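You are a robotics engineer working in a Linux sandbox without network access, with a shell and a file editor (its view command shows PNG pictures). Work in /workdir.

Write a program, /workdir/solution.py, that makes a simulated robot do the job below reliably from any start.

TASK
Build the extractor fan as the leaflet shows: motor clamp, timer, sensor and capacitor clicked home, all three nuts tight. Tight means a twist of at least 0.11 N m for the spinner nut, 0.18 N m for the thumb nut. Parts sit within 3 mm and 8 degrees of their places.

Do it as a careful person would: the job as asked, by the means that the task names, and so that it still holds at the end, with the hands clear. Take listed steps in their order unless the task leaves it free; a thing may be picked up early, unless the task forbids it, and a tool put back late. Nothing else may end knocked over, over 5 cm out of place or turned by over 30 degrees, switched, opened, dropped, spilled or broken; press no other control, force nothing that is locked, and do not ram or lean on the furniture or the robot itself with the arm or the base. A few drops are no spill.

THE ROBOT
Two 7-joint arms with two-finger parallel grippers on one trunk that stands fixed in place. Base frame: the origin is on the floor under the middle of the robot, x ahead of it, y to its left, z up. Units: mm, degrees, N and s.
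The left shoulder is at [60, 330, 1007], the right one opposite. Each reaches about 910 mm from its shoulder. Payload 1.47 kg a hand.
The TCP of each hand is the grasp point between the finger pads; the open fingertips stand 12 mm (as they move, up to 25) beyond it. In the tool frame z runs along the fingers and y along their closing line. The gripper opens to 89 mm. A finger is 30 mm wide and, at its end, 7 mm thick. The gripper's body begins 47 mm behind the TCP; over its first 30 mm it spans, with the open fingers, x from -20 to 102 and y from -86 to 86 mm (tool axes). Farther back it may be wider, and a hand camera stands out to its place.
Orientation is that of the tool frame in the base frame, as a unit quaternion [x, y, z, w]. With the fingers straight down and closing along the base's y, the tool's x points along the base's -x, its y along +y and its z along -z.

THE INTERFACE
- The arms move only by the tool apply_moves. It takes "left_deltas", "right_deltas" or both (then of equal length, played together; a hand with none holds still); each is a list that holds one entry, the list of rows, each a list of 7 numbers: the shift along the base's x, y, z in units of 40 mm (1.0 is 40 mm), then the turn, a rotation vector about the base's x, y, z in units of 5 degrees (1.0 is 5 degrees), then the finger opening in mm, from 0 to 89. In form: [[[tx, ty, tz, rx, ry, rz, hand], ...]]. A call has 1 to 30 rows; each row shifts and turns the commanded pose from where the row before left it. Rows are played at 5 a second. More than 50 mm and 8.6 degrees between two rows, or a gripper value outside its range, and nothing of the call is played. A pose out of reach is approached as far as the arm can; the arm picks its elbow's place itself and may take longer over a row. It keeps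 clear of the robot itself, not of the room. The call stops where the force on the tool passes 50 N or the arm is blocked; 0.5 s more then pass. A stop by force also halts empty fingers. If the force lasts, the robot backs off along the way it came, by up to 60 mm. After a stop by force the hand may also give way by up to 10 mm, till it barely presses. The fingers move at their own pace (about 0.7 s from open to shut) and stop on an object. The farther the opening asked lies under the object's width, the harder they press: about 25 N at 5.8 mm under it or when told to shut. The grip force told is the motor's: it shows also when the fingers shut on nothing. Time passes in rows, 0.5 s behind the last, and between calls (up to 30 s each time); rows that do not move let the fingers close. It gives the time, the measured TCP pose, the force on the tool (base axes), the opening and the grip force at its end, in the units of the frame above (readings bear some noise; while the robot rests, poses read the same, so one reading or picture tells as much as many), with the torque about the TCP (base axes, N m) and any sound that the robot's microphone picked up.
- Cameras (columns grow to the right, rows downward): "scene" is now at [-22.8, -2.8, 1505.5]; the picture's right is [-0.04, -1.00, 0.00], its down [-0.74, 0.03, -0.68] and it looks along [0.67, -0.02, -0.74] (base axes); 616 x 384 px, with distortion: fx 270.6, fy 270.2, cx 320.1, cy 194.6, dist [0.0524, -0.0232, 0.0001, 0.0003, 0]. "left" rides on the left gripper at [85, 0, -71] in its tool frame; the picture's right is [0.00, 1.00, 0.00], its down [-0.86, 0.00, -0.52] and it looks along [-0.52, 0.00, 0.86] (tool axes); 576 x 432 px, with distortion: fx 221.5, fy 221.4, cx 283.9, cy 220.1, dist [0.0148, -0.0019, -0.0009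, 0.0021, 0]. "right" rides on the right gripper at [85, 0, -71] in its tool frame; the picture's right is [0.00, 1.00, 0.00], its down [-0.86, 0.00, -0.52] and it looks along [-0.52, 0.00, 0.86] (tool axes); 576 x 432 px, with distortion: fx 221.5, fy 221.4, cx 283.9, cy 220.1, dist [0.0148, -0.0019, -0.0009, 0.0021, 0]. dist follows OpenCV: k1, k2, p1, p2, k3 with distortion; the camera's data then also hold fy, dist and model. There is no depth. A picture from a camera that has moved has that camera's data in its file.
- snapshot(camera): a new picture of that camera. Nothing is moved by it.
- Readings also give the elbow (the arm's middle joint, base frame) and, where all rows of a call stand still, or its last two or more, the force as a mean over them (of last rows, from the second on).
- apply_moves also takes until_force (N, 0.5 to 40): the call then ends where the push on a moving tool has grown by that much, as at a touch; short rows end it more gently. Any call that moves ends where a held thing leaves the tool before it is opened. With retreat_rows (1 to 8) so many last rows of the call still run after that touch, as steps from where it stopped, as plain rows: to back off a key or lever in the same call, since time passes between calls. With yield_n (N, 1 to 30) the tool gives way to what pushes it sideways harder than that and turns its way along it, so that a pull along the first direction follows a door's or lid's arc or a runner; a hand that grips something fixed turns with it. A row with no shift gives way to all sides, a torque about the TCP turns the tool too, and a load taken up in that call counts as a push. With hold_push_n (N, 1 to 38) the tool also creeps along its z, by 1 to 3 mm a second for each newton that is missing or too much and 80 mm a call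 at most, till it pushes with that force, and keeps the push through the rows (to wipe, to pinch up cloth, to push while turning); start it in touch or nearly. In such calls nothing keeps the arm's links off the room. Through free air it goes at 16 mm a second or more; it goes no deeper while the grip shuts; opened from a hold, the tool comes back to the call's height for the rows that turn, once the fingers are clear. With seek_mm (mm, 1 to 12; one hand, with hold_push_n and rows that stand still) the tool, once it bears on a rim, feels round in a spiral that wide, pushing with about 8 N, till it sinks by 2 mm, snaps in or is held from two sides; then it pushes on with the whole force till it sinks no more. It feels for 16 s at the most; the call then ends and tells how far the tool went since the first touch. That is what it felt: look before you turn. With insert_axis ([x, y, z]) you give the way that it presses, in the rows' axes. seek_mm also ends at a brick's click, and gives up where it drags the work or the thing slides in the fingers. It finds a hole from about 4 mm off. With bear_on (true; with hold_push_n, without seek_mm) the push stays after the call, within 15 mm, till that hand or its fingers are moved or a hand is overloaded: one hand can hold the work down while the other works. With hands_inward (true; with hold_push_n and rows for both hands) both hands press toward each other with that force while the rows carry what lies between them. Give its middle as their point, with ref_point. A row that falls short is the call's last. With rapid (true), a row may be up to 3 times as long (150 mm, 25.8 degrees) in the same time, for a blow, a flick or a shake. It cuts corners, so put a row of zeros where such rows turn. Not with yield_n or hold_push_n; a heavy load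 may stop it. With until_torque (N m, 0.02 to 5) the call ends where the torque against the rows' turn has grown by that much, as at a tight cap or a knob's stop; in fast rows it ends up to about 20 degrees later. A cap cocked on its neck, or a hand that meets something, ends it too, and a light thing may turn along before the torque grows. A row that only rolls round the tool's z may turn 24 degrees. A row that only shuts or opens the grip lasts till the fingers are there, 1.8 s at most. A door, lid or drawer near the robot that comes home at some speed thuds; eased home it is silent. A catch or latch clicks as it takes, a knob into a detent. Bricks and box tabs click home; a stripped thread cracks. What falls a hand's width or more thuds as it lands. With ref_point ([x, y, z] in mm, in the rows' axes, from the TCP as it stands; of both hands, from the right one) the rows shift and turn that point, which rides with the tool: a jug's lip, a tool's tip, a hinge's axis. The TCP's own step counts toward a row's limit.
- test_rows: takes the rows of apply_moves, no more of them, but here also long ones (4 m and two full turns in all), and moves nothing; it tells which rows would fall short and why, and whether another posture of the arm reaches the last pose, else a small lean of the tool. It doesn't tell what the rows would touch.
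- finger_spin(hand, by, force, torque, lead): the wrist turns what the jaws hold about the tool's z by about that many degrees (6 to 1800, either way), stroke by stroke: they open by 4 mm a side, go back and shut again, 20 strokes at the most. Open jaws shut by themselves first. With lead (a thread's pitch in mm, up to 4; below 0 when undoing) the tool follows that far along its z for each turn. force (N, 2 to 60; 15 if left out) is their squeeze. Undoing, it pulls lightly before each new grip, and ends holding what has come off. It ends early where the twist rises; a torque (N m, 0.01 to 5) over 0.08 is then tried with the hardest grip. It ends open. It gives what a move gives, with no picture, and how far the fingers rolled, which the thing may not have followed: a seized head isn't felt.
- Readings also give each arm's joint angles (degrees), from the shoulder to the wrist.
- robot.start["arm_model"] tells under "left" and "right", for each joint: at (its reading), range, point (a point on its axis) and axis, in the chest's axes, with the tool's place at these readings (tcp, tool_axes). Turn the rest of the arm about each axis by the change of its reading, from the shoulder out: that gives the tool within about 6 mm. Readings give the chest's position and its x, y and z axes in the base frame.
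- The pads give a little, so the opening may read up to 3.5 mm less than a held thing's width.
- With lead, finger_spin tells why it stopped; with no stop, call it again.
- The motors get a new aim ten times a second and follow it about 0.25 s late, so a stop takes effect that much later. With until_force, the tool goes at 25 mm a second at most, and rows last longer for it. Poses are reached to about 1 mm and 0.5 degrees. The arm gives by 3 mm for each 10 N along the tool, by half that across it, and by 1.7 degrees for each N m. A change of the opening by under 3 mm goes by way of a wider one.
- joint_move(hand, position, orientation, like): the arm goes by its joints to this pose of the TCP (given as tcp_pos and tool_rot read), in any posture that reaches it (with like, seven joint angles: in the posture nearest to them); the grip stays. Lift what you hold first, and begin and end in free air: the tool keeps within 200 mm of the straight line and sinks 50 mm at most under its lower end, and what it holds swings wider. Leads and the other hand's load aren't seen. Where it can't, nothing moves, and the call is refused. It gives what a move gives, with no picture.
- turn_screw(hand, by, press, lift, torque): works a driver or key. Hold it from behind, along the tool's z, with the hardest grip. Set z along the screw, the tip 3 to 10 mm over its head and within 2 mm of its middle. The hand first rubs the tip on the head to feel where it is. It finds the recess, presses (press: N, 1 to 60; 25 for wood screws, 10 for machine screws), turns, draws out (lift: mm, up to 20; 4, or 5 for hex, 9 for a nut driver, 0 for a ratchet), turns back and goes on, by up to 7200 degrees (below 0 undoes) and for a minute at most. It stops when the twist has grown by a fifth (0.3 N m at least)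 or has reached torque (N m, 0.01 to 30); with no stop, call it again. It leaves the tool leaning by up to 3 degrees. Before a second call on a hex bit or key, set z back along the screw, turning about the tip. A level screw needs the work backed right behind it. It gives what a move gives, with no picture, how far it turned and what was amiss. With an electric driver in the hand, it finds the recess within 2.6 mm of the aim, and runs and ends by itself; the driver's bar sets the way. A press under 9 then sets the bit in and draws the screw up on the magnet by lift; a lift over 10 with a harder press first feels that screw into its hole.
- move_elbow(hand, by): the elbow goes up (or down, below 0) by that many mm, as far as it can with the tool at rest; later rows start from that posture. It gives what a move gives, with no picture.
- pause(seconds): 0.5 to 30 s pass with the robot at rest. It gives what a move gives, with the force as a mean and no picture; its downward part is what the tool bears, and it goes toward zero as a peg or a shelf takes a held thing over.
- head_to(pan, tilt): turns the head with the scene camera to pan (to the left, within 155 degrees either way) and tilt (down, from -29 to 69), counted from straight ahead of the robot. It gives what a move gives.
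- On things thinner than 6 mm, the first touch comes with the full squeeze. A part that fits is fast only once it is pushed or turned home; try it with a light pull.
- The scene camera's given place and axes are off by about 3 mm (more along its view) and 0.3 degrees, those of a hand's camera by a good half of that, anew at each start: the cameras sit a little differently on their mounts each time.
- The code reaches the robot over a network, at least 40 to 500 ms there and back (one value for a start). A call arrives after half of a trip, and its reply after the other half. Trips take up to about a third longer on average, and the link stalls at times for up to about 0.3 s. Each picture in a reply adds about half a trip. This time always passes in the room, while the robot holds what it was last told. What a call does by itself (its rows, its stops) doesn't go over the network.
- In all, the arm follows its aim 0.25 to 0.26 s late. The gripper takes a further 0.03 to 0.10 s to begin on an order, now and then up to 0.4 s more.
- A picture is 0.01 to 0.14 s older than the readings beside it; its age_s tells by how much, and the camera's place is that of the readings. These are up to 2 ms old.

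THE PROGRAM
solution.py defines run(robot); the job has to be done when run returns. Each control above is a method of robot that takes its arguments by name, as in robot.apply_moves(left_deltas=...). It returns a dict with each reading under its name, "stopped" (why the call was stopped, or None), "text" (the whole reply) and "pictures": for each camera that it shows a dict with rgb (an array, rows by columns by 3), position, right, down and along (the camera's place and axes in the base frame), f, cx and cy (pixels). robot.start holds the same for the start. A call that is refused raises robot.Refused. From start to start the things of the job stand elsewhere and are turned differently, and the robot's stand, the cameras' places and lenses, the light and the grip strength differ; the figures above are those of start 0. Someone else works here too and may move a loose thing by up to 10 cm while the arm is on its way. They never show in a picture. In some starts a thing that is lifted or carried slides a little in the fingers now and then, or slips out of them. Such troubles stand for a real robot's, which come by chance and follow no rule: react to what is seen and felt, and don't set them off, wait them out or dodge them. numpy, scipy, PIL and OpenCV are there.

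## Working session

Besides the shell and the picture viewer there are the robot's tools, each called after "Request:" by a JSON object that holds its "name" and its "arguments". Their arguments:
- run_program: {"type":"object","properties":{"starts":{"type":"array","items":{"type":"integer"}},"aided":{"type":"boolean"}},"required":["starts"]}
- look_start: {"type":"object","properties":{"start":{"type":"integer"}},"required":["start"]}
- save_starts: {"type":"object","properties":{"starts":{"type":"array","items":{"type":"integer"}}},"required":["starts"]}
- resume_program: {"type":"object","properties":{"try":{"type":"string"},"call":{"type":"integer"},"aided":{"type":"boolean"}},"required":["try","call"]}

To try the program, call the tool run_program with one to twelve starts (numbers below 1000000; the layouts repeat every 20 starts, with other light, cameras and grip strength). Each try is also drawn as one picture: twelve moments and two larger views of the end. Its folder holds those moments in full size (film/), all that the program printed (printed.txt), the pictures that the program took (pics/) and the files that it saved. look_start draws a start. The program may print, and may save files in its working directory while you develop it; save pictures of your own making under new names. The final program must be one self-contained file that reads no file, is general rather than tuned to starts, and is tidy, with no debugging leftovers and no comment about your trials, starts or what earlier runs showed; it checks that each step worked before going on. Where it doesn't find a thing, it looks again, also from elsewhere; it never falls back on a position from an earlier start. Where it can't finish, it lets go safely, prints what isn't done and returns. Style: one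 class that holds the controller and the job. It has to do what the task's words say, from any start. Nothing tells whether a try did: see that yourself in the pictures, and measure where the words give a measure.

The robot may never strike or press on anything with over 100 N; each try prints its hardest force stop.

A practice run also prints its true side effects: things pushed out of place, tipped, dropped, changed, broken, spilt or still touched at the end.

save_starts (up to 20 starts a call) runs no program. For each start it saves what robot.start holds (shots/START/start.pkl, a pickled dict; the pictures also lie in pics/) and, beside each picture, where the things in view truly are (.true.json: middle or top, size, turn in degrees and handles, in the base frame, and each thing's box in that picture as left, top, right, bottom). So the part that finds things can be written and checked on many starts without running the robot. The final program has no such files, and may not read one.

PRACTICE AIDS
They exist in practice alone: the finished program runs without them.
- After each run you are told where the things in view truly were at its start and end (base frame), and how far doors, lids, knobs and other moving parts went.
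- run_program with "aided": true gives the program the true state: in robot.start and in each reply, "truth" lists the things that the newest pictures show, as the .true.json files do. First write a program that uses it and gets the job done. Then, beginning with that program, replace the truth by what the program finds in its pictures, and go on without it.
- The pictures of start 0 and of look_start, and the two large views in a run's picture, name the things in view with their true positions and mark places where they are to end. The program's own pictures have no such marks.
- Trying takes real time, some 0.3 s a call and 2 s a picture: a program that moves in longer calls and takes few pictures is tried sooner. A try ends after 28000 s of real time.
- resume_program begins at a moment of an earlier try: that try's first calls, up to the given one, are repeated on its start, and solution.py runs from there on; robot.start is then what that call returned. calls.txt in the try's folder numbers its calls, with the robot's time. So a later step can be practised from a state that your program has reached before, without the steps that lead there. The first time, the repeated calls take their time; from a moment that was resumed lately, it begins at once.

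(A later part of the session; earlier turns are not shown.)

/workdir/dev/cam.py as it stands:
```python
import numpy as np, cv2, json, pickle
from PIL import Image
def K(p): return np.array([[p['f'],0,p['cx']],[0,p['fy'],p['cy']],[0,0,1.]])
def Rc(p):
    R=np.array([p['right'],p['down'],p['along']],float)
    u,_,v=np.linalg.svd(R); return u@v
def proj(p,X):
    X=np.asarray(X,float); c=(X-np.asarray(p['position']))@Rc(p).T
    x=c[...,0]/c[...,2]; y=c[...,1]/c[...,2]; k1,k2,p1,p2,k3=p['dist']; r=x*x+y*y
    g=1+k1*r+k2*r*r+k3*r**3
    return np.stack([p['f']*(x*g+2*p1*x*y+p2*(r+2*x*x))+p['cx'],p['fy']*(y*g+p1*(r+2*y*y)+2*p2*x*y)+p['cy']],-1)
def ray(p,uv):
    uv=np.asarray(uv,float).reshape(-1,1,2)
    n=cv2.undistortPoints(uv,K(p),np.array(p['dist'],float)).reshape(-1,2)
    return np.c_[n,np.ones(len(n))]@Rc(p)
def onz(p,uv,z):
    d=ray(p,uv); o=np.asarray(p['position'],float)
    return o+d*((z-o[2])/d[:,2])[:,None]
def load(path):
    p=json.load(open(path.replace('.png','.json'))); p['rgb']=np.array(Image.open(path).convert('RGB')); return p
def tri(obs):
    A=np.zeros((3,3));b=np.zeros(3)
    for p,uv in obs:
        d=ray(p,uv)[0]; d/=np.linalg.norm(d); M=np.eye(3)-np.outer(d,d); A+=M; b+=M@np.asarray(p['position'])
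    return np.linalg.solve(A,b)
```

View /workdir/dev/t.png

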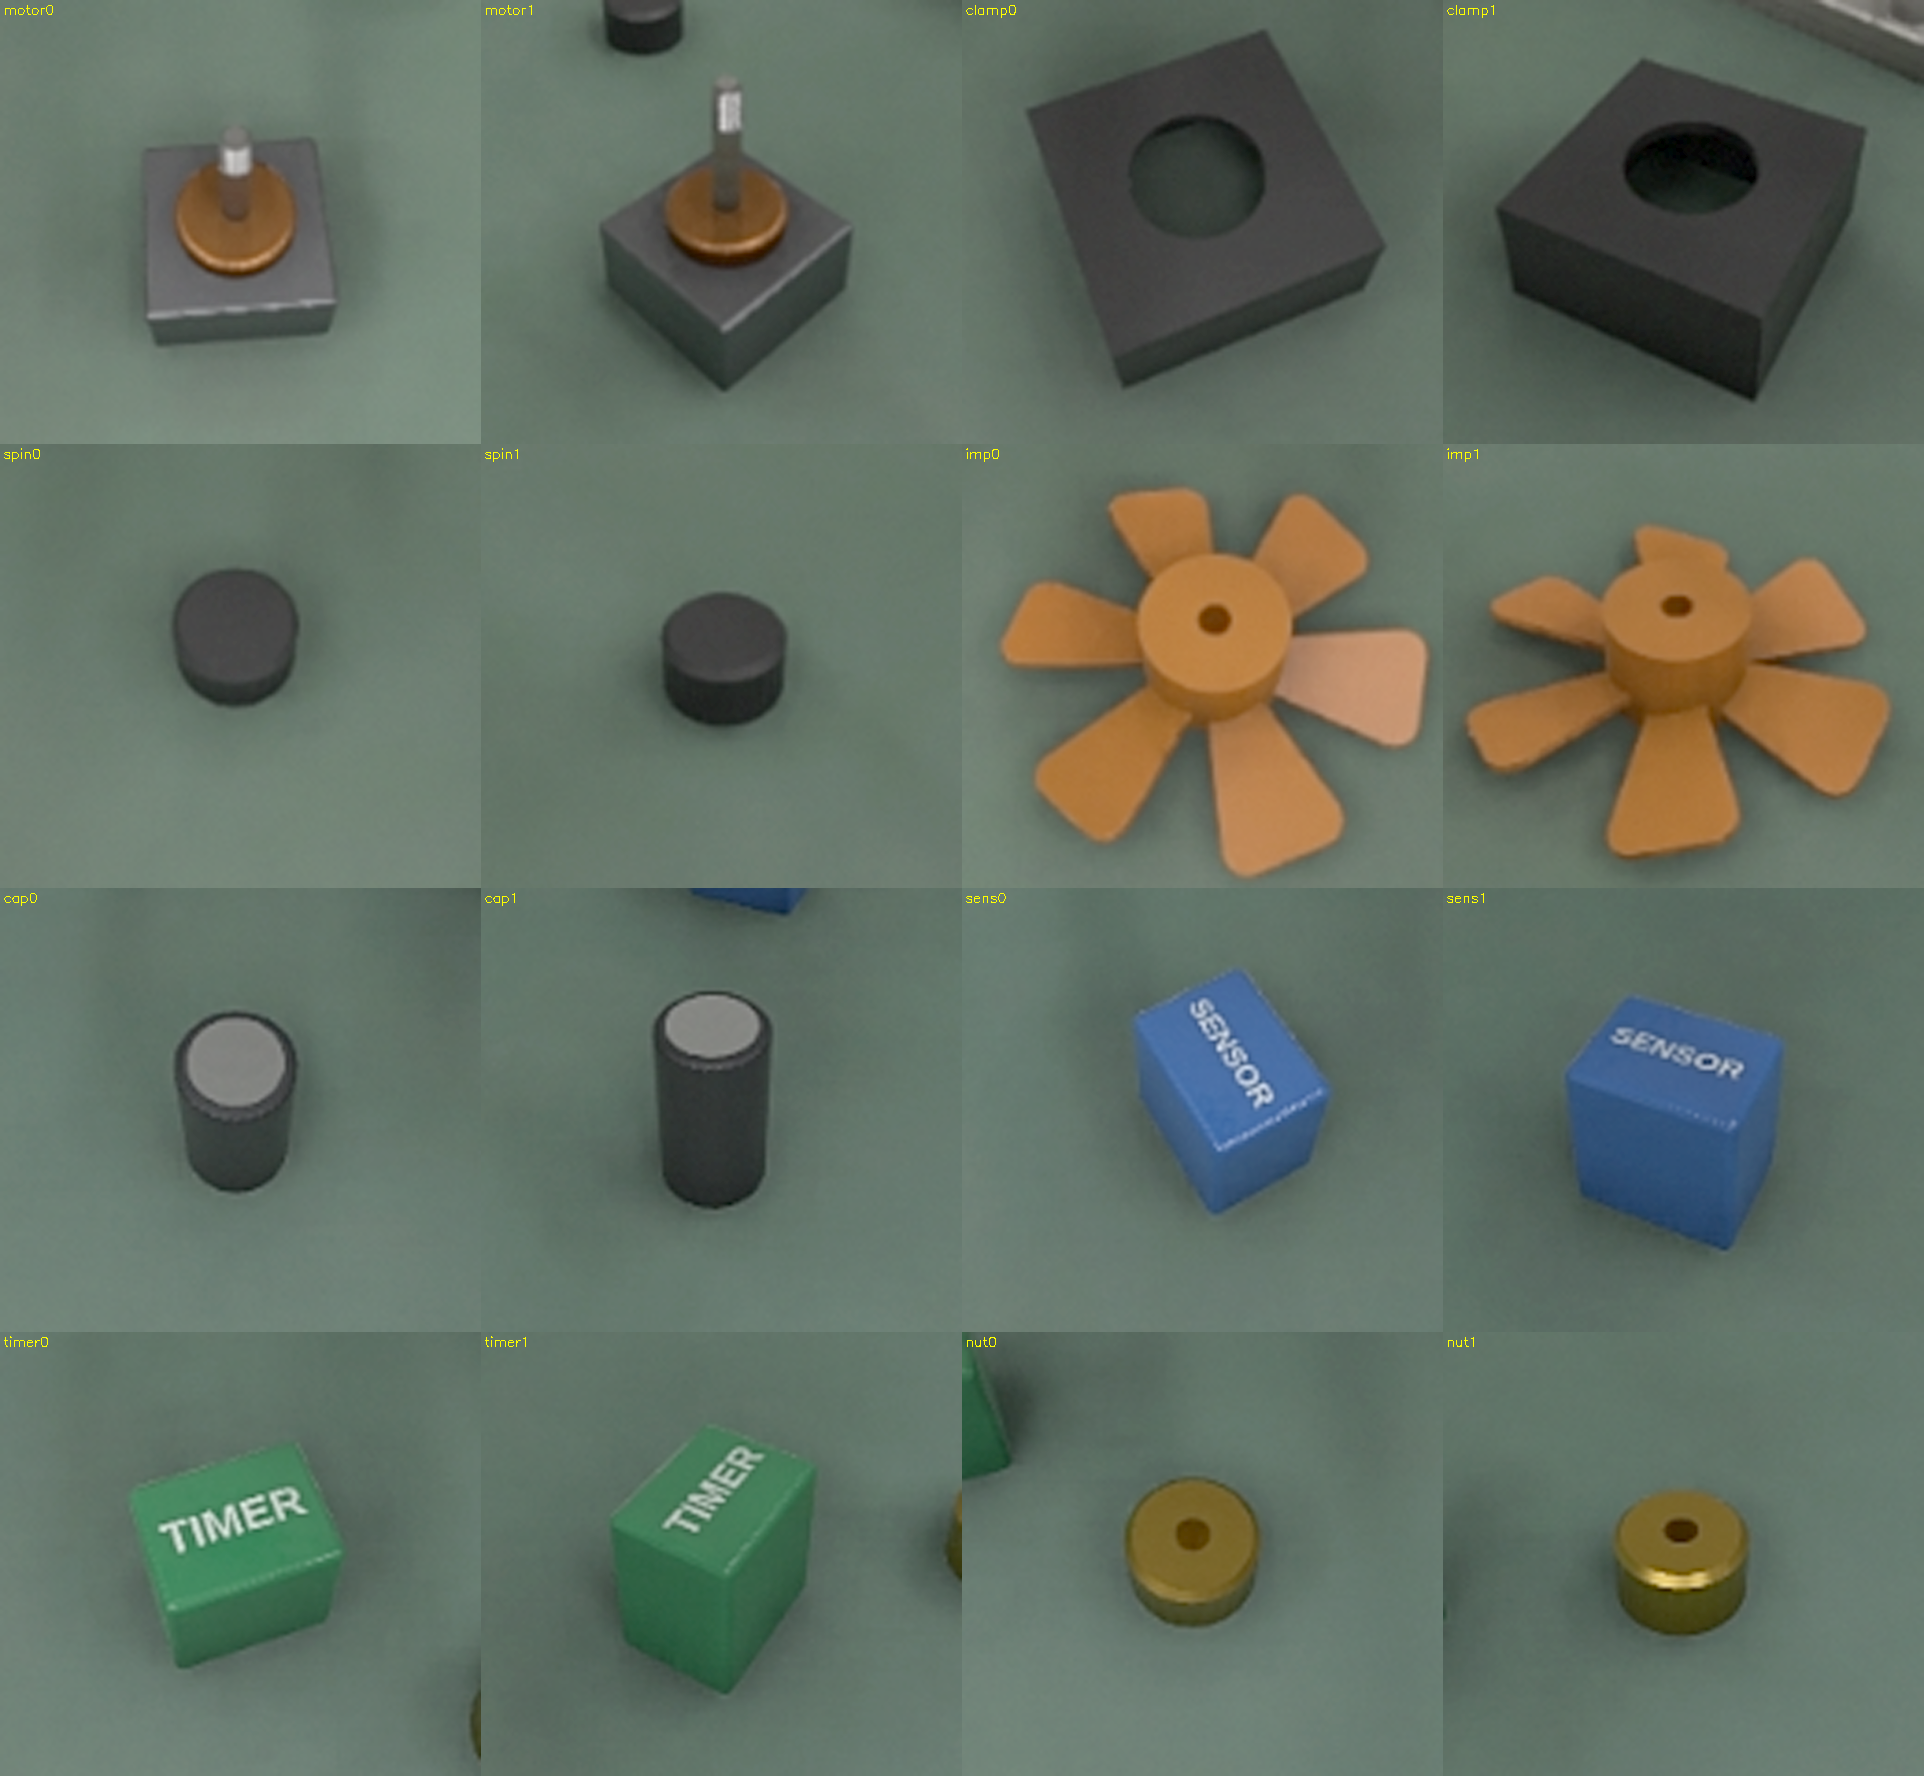

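View /workdir/dev/t2.png

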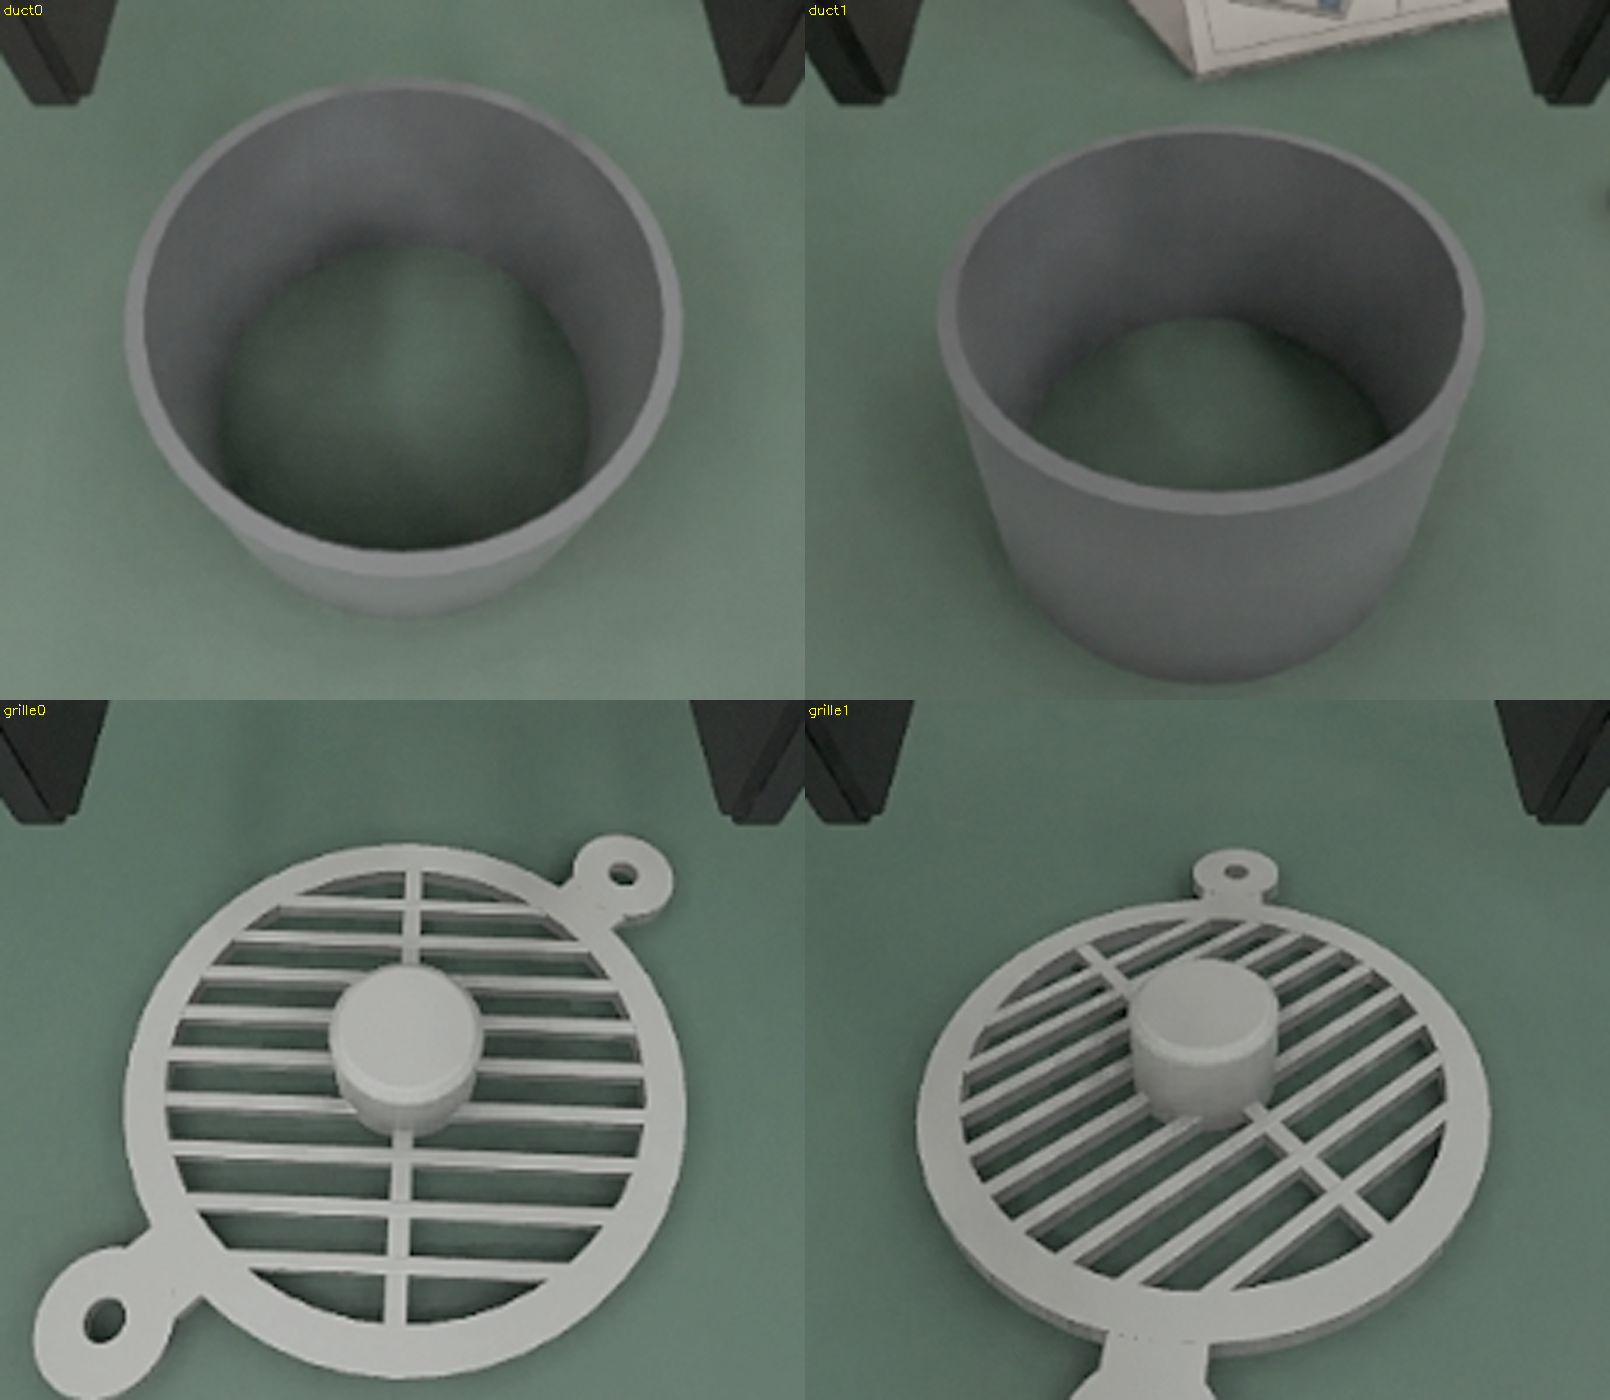

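```bash
cd /workdir/dev; cat > rect.py <<'E'
from cam import *
def rect(p,c,yaw,z,half=(120,85),s=6,grid=10):
    xs=np.arange(-half[0],half[0],1/s); ys=np.arange(half[1],-half[1],-1/s)
    X,Y=np.meshgrid(xs,ys); a=np.radians(yaw)
    W=np.stack([c[0]+X*np.cos(a)-Y*np.sin(a),c[1]+X*np.sin(a)+Y*np.cos(a),np.full_like(X,z)],-1)
    uv=proj(p,W).astype(np.float32)
    im=cv2.remap(p['rgb'],uv[...,0],uv[...,1],cv2.INTER_CUBIC)
    im=(255*(im/255.)**.75).astype(np.uint8)
    if grid:
      for x in range(-200,201,grid):
        for y in range(-200,201,grid):
            cv2.circle(im,(int((x+half[0])*s),int((half[1]-y)*s)),1 if (x%50 or y%50) else 3,(255,0,0),-1)
    return im
E
python3 - <<'E'
from rect import *
R='../runs/003_start2/'
d=pickle.load(open(R+'h0.pkl','rb')); print(d['last']['text']); print({k:v for k,v in d['pic'].items() if k!='rgb'}); print(d['last'].keys())
a=d['pic']; b=pickle.load(open(R+'h60.pkl','rb'))['pic']
Image.fromarray(np.vstack([rect(a,[597,-96],-82,744),rect(b,[597,-96],-82,744)])).save('t.png')
def T(u,v): 
    X=tri([(a,[130+(u[0]+.5)/3-.5,40+(u[1]+.5)/3-.5]),(b,[130+(v[0]-960+.5)/3-.5,40+(v[1]+.5)/3-.5])])-[597,-96,740]
    t=np.radians(-82); return np.round([X[0]*np.cos(t)+X[1]*np.sin(t),-X[0]*np.sin(t)+X[1]*np.cos(t),X[2]],1)
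print('corner',T((146,657),(1022,306)),T((669,587),(1442,748)),T((657,164),(1770,540)))
print('stud',T((653,252),(1803,646)),T((301,701),(1198,579)))
print('blue',T((42,306),(1385,16)),T((176,288),(1473,154)),T((78,403),(1295,102)))
print('seat',T((381,377),(1494,415)),T((513,359),(1567,512)),T((523,485),(1463,592)))
print('lug',T((429,254),(1620,400)),T((297,455),(1372,373)))
E
```

```text
t: 22.8
left_tcp_pos: [611.4, -60.9, 905.6]
left_tool_rot: [0.001, 0.997, -0.001, -0.075]
left_force: [0.2, -0.1, -0.2]
left_moment: [0.02, 0.01, 0.02]
left_opening: 88.6
left_gripper_force: 0.2
left_joint angles: [32.9, 66.2, 2.9, 23.2, 2.2, 97.7, -145.6]
left_elbow: [301.3, 169.5, 1077.1]
left hand out of reach, approached as far as the arm can: row 7 (row 7: the arm is stretched; short by 41.0 mm and 1.0 degrees)
right_tcp_pos: [400.6, -399.2, 1051.4]
right_tool_rot: [0.0, 1.0, 0.0, 0.0]
right_force: [-0.3, -0.5, 0.2]
right_moment: [0.02, -0.01, -0.02]
right_opening: 88.6
right_gripper_force: 0.0
right_joint angles: [63.2, -50.4, -49.5, 124.9, -36.0, 92.6, -155.5]
right_elbow: [2.4, -528.2, 1219.1]
left joints allow a turn about the tool's z of: [30.0, -320.0]
chest position: [0.0, -0.0, 1007.0]
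chest axes: [[1.0, 0.0, 0.0], [0.0, 1.0, 0.0], [0.0, 0.0, 1.0]]
head pan, tilt: [-7.3, 51.4]
{'position': array([539.1, -61.2, 988.3]), 'right': array([2.6e-03, 1.0e+00, 7.0e-04]), 'down': array([ 0.9232, -0.0027,  0.3844]), 'along': array([ 3.844e-01, -4.000e-04, -9.232e-01]), 'f': 221.5, 'cx': 283.9, 'cy': 220.1, 'fy': 221.4, 'dist': array([ 0.0148, -0.0019, -0.0009,  0.0021,  0.    ]), 'model': 'radial', 'age_s': 0.042}
dict_keys(['stopped', 'text', 't', 'left_tcp_pos', 'left_tool_rot', 'left_force', 'left_moment', 'left_opening', 'left_gripper_force', 'left_joint angles', 'left_elbow', 'left hand out of reach, approached as far as the arm can', 'right_tcp_pos', 'right_tool_rot', 'right_force', 'right_moment', 'right_opening', 'right_gripper_force', 'right_joint angles', 'right_elbow', "left joints allow a turn about the tool's z of", 'chest position', 'chest axes', 'head pan, tilt', 'truth'])
corner [106.3  75.6  15.9] [-105.2   73.    17.4] [-105.1  -71.2   15.7]
stud [-82.3 -48.7  96.1] [17.4 51.9 95.8]
blue [ 93.1 -58.7  20.8] [ 54.3 -59.3   8.3] [ 93.6 -27.3  20. ]
seat [-10.1 -20.9  16.9] [-55.5 -20.3  10.5] [-54.   24.   19.5]
lug [-32.3 -56.4  12.6] [24.7  1.9 17.2]
```

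View /workdir/dev/t.png

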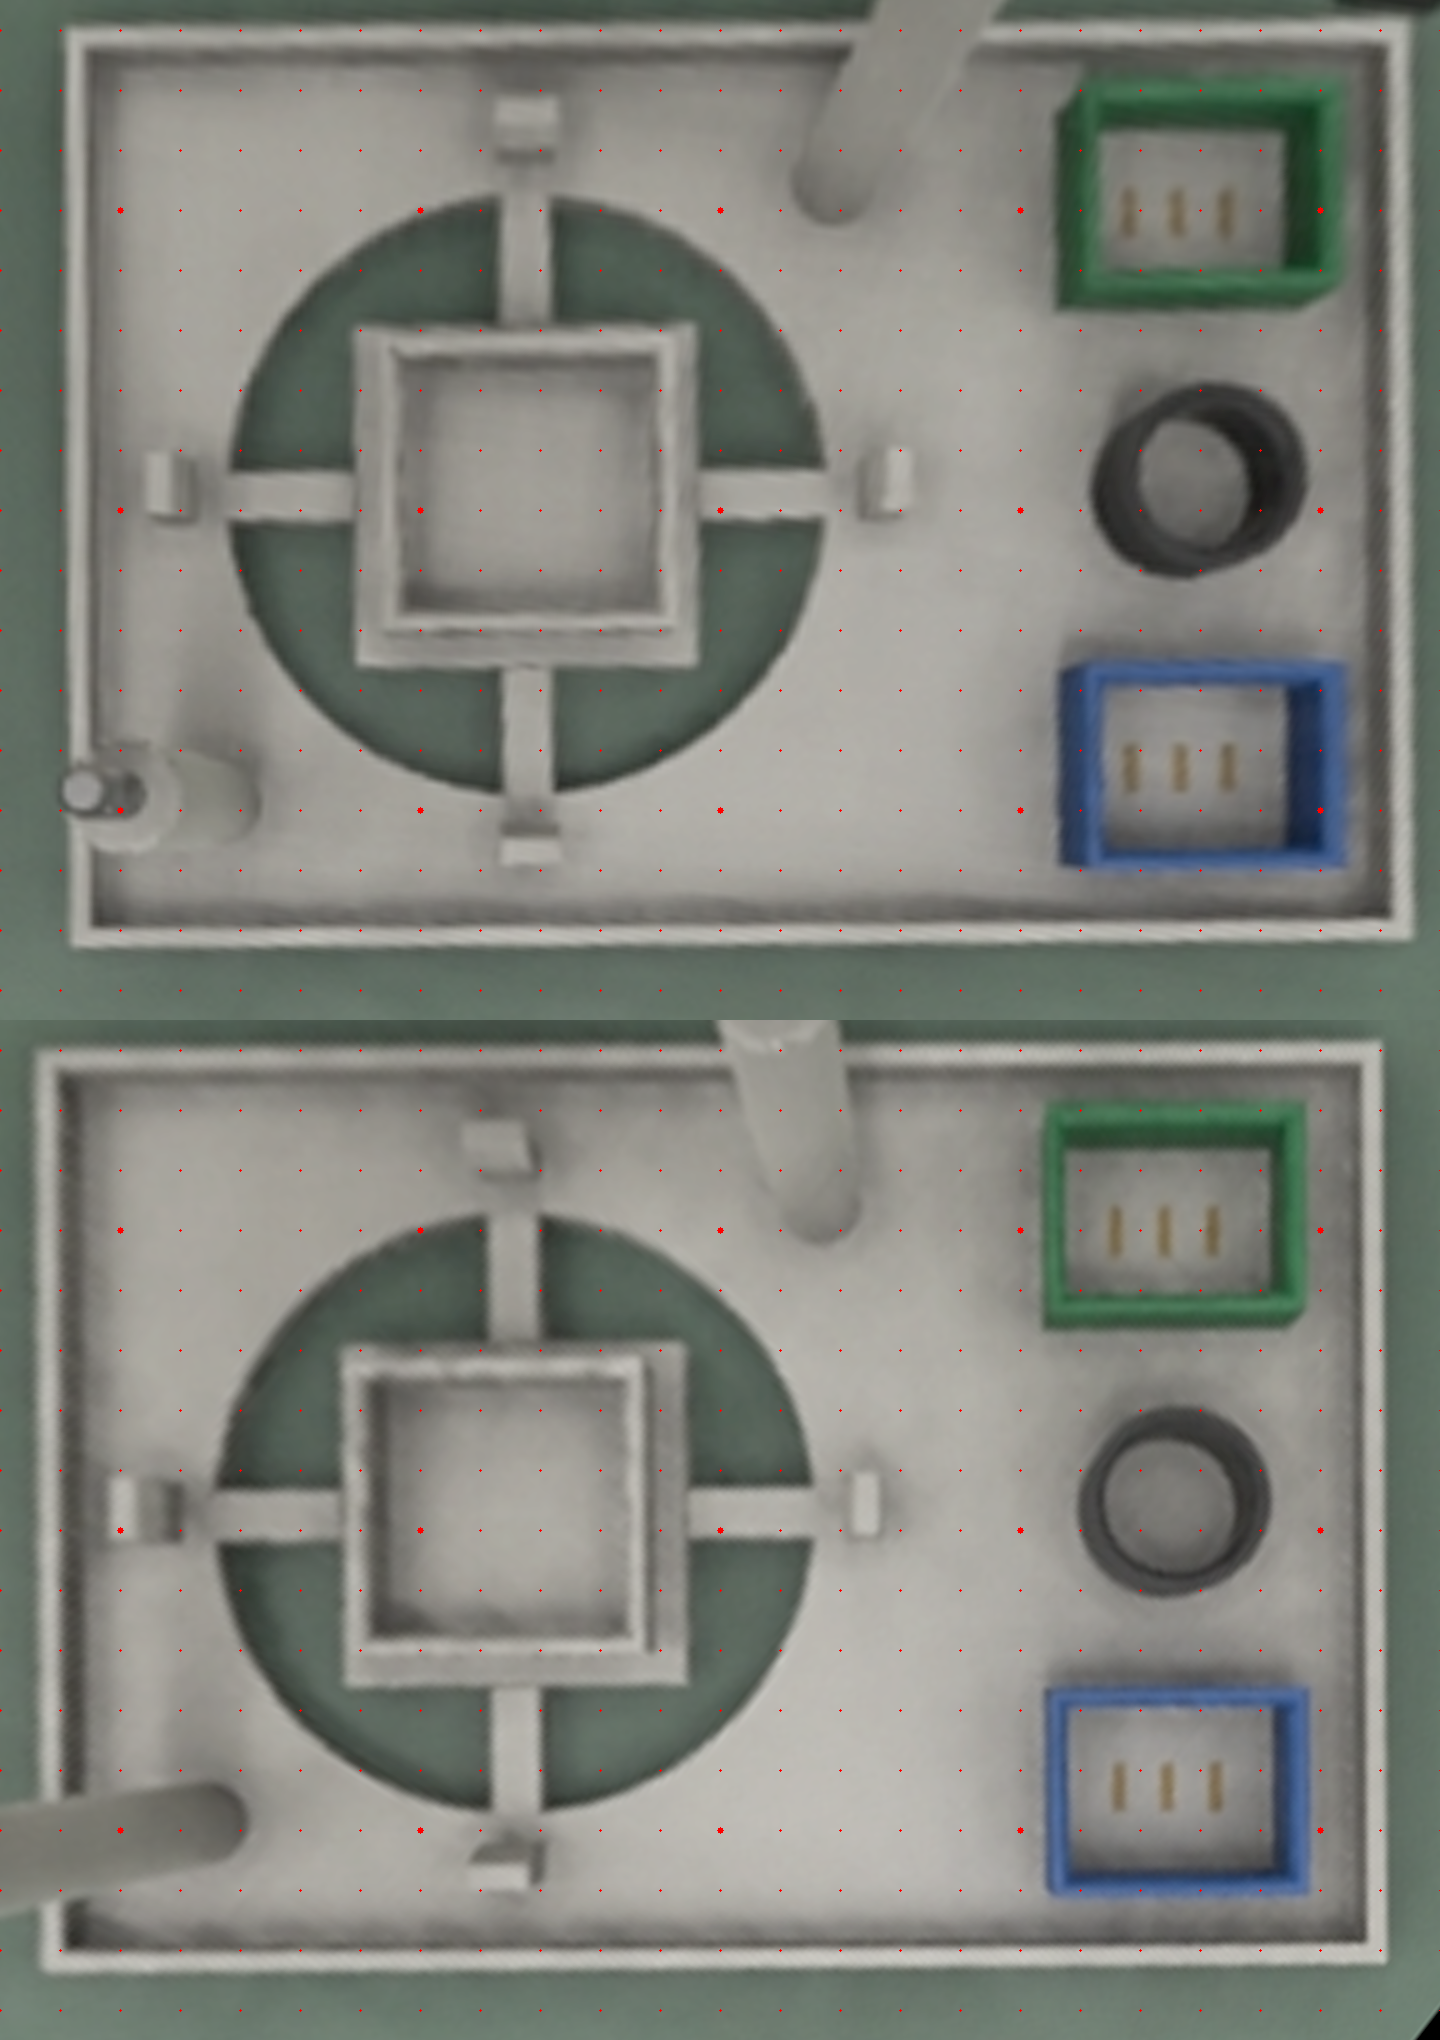

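View /workdir/runs/003_start2/film.png

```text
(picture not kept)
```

```bash
cd /workdir; cat > dev/base.py <<'E'
import numpy as np, cv2, pickle, time
from scipy.spatial.transform import Rotation as Rot
DOWN=Rot.from_quat([0,1,0,0])
SH={'left':np.array([60,330,1007.]),'right':np.array([60,-330,1007.])}
def Rz(a): return Rot.from_euler('z',a,degrees=True)
def down(yaw,pitch=0): return Rz(yaw)*Rot.from_euler('y',-pitch,degrees=True)*DOWN
def wrap(a): return (a+180)%360-180
def az(h,p): return np.degrees(np.arctan2(p[1]-SH[h][1],p[0]-SH[h][0]))
def split(R):
    z=R.apply([0,0,1]); ax=np.cross([0,0,-1],z); n=np.linalg.norm(ax)
    t=ax/n*np.arctan2(n,-z[2]) if n>1e-9 else np.zeros(3)
    y=(Rot.from_rotvec(-t)*R).apply([0,1,0]); return np.degrees(np.arctan2(-y[0],y[1])),t
class Dev:
    def __init__(s,robot):
        s.r=robot; s.last=robot.start; s.n=0
        s.open={h:min(89,robot.start[h+'_opening']) for h in ('left','right')}
    def pos(s,h): return np.array(s.last[h+'_tcp_pos'],float)
    def rot(s,h): return Rot.from_quat(s.last[h+'_tool_rot'])
    def yaw(s,h): return split(s.rot(h))[0]
    def psi(s,h):
        g=az(h,s.pos(h))+180+s.last[h+'_joint angles'][6]*(1 if h=='left' else -1)
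        return g+wrap(s.yaw(h)-g)
    def show(s,h,tag=''):
        L=s.last
        print(tag,'t',L['t'],'p',L[h+'_tcp_pos'],'yaw %.2f'%s.yaw(h),'tilt',np.degrees(split(s.rot(h))[1][:2]).round(1),'F',L[h+'_force'],'M',L[h+'_moment'],'o',L[h+'_opening'],L[h+'_gripper_force'],'q',[round(q) for q in L[h+'_joint angles']],'stop',L['stopped'],{k:v for k,v in L.items() if not any(k.startswith(x) for x in ('left_','right_','chest','head','truth','text','stopped','pictures','left joints','right joints')) and k!='t'})
    def rows(s,h,rows,**k):
        s.last=s.r.apply_moves(**{h+'_deltas':[[list(map(float,r)) for r in rows]]},**k); return s.last
    def rel(s,h,d,n=1,o=None,turn=0,still=0,**k):
        if o is not None: s.open[h]=o
        return s.rows(h,[[*(np.array(d)/40/n),0,0,turn/5/n,s.open[h]]]*n+[[0]*6+[s.open[h]]]*still,**k)
    def go(s,h,p=None,R=None,o=None,step=45,still=1,**k):
        p=s.pos(h) if p is None else np.array(p,float); R=s.rot(h) if R is None else R
        if o is not None: s.open[h]=o
        y0=s.psi(h); t0=split(s.rot(h))[1]; y1,t1=split(R); y1=az(h,p)+(y1-az(h,p))%360
        d=p-s.pos(h)
        n=int(max(1,np.ceil(np.linalg.norm(d)/step),np.ceil((abs(y1-y0)+np.degrees(np.linalg.norm(t1-t0)))/8.3)))
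        Rs=[Rot.from_rotvec(t0+(t1-t0)*i/n)*down(y0+(y1-y0)*i/n) for i in range(n+1)]
        rows=[[*(d/n/40),*((Rs[i+1]*Rs[i].inv()).as_rotvec(degrees=True)/5),s.open[h]] for i in range(n)]+[[0]*6+[s.open[h]]]*still
        for i in range(0,len(rows),30): s.rows(h,rows[i:i+30],**k)
        return s.last
    def snap(s,c,name):
        r=s.r.snapshot(camera=c); p=r['pictures'][c]
        pickle.dump({'pic':p,'truth':r.get('truth'),'hand':c,'last':{k:v for k,v in s.last.items() if k!='pictures'}},open(name+'.pkl','wb')); return p
    def view(s,h,target,dist,yaw,pitch,name,off=(0,0)):
        R=down(yaw,pitch); al=R.apply([-.5185,0,.855])
        c=np.array(target,float)-al*dist+R.apply([-.855,0,-.5185])*off[0]
        s.go(h,c-R.apply([85,0,-71]),R,still=3); s.show(h,name); return s.snap(h,name)
E
cat dev/base.py > solution.py; cat >> solution.py <<'E'
def run(robot):
    d=Dev(robot); h='right'
    d.go('left',[350,420,1050],down(60))
    d.go(h,[560,-200,960],down(-30)); d.show(h,'a')
    for i in range(3): d.rel(h,[0,0,0]); d.show(h,'still')
    for i in range(4): d.rel(h,[.3,0,0]); d.show(h,'+.3x')
    for i in range(4): d.rel(h,[-.3,0,0]); d.show(h,'-.3x')
    for i in range(3): d.rel(h,[0,0,0],turn=.3); d.show(h,'+.3yaw')
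    for i in range(3): d.go(h,[560,-200,960],down(-30),still=0); d.show(h,'go')
    C=np.array([597,-96,750.])
    for yaw in (-20,-70,-120,-170,-220,-265,-305):
        d.view(h,C,215,yaw,0,f'hA{-yaw}',off=(10,0))
    for yaw in (-290,-240,-190,-140,-90,-40):
        d.view(h,C,200,yaw,-25,f'hB{-yaw}',off=(25,0))
    for yaw in (-30,-120,-210,-300):
        d.view(h,C+[0,0,15],225,yaw,30,f'hC{-yaw}',off=(0,0))
    d.go(h,[500,-250,900],down(-90))
    for o in (89,40,0):
        d.go(h,[460,-280,780],down(-90),o=o,still=5); d.snap(h,f'open{o}')
        d.rel(h,[0,0,-45],n=22,until_force=3); d.show(h,f'touch{o}')
    d.go(h,[460,-280,900],down(-90),o=40)
    # post nearest to the right arm
    P=C[:2]+Rz(-82).apply([16.2,50.2,0])[:2]
    d.go(h,[*P,900],down(-90)); d.go(h,[*P,805]); d.go(h,[*P,805],down(-90)); d.show(h,'post')
    d.rel(h,[0,0,0],o=0,still=3); d.show(h,'grip')
    for i in range(3): d.rel(h,[-4,0,0],n=3,still=3); d.show(h,'drag')
    for i in range(3): d.rel(h,[0,0,4],n=3,still=3,until_force=25); d.show(h,'lift')
    d.snap(h,'lift')
    d.rel(h,[0,0,-12],n=6,until_force=5); d.show(h,'down')
    d.rel(h,[0,-80,0],n=20,until_force=20); d.show(h,'drag')
    d.rel(h,[0,0,0],o=50,still=3); d.rel(h,[0,0,100],n=4)
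    d.go(h,[400,-400,1050],down(-60))
    d.view(h,[890,-90,830],250,-6,35,'leaf',off=(15,0))
    d.go(h,[400,-400,1050],down(-60))
E
```

```text
(no output)
```

Request:
{"name": "run_program", "arguments": {"starts": [2], "aided": true}}

```text
start 2: the program ran to its end; ended at 135 s after 83 calls; force stops 0; side effects: none; picture: runs/004_start2/film.png
truly, at the start (base frame, mm): fan housing middle [597.0, -96.0, 787.0], turned -82.0 degrees; fan motor middle [466.0, 268.0, 770.0], turned 4.0 degrees; impeller middle [677.0, 109.0, 751.0], turned -101.0 degrees; duct ring middle [704.0, 316.0, 775.0], turned -166.0 degrees; fan grille middle [747.0, -359.0, 751.0], turned 88.0 degrees; motor clamp middle [509.0, 88.0, 753.0], turned -68.0 degrees; timer module middle [546.0, -345.0, 758.0], turned -72.0 degrees; humidity sensor middle [714.0, -583.0, 758.0], turned -154.0 degrees; capacitor middle [634.0, -500.0, 760.0], turned 55.0 degrees; spinner nut middle [564.0, 221.0, 748.0], turned -133.0 degrees; thumb nut middle [776.0, -155.0, 748.0], turned 93.0 degrees; thumb nut middle [516.0, -405.0, 748.0], turned -29.0 degrees
truly, at the end (base frame, mm): fan housing middle [585.0, -174.0, 787.0], turned -83.0 degrees; fan motor middle [466.0, 268.0, 770.0], turned 4.0 degrees; impeller middle [677.0, 109.0, 751.0], turned -101.0 degrees; duct ring middle [704.0, 316.0, 775.0], turned -166.0 degrees; fan grille middle [747.0, -359.0, 751.0], turned 88.0 degrees; motor clamp middle [509.0, 88.0, 753.0], turned -68.0 degrees; timer module middle [546.0, -345.0, 758.0], turned -72.0 degrees; humidity sensor middle [714.0, -583.0, 758.0], turned -154.0 degrees; capacitor middle [634.0, -500.0, 760.0], turned 55.0 degrees; spinner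 nut middle [564.0, 221.0, 748.0], turned -133.0 degrees; thumb nut middle [776.0, -155.0, 748.0], turned 93.0 degrees; thumb nut middle [516.0, -405.0, 748.0], turned -29.0 degrees
far along as the tool got {}
touch40 t 91.2 p [460.0, -279.8, 764.1] yaw -89.84 tilt [0. 0.] F [-0.4, 0.5, 0.2] M [0.0, -0.02, -0.03] o 40.3 0.1 q [63, 19, -53, 142, 31, 30, -106] stop stopped in row 10 (right hand): the force on the tool changed by as much as was asked; the commanded pose now lies on the row's line, as far along as the tool got {}
touch0 t 96.0 p [461.0, -280.0, 764.2] yaw -89.84 tilt [0. 0.] F [0.0, -0.1, 0.0] M [-0.02, 0.05, 0.01] o 0.0 22.6 q [63, 19, -52, 141, 31, 30, -106] stop stopped in row 10 (right hand): the force on the tool changed by as much as was asked; the commanded pose now lies on the row's line, as far along as the tool got {}
post t 102.2 p [649.0, -104.3, 804.3] yaw -89.84 tilt [-0.4 -0.1] F [0.5, -0.2, 0.2] M [0.05, 0.01, -0.01] o 40.1 0.1 q [53, 52, -45, 83, 38, 62, -90] stop None {}
grip t 104.0 p [649.1, -104.3, 804.4] yaw -89.84 tilt [-0.4  0.1] F [1.2, -0.1, 0.2] M [-0.03, -0.04, 0.0] o 14.0 27.8 q [53, 52, -45, 83, 38, 62, -90] stop None {}
drag t 105.9 p [645.1, -104.0, 804.6] yaw -89.84 tilt [-0.4  0.1] F [1.9, -1.2, -0.5] M [-0.02, -0.21, -0.06] o 14.0 28.5 q [53, 51, -45, 84, 38, 61, -90] stop None {}
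drag t 107.7 p [640.9, -103.4, 804.5] yaw -89.84 tilt [-0.4 -0.1] F [-1.6, -0.4, 2.0] M [-0.03, 0.05, 0.01] o 14.0 28.4 q [54, 50, -45, 85, 38, 61, -90] stop None {}
drag t 109.6 p [637.6, -103.2, 804.5] yaw -89.84 tilt [-0.4 -0.1] F [0.5, -1.2, -0.5] M [0.01, -0.18, -0.08] o 14.0 28.3 q [54, 50, -45, 86, 38, 60, -90] stop None {}
lift t 111.4 p [637.4, -103.1, 807.2] yaw -89.84 tilt [-0.5 -0.3] F [0.1, -0.1, -3.0] M [0.0, -0.16, -0.01] o 13.6 27.7 q [55, 49, -45, 87, 38, 60, -90] stop None {}
lift t 113.3 p [636.5, -102.9, 811.9] yaw -89.84 tilt [-0.5 -0.2] F [0.7, 0.2, -3.5] M [-0.01, -0.12, 0.02] o 13.6 27.9 q [55, 49, -46, 87, 38, 60, -90] stop None {}
lift t 115.1 p [638.1, -103.3, 816.3] yaw -89.84 tilt [-0.4 -0.1] F [-0.9, -0.4, -3.4] M [-0.05, -0.11, 0.0] o 13.6 27.8 q [55, 49, -46, 86, 37, 61, -90] stop None {}
down t 117.2 p [637.5, -103.3, 804.5] yaw -89.84 tilt [-0.4  0.2] F [1.3, 0.5, -0.8] M [-0.02, 0.02, 0.04] o 13.6 27.8 q [54, 50, -45, 86, 38, 60, -90] stop None {}
drag t 121.8 p [637.3, -183.3, 804.5] yaw -90.00 tilt [-0.4  0.1] F [-0.4, 0.9, -1.7] M [0.01, 0.01, -0.05] o 14.2 27.8 q [51, 46, -47, 94, 38, 57, -98] stop None {}
leaf t 131.2 p [776.2, -79.5, 935.2] yaw -5.89 tilt [ -3.5 -34.7] F [0.2, -0.8, -0.9] M [0.04, 0.0, 0.02] o 50.6 0.0 q [172, -52, -129, 73, -72, 53, -116] stop None {}
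```

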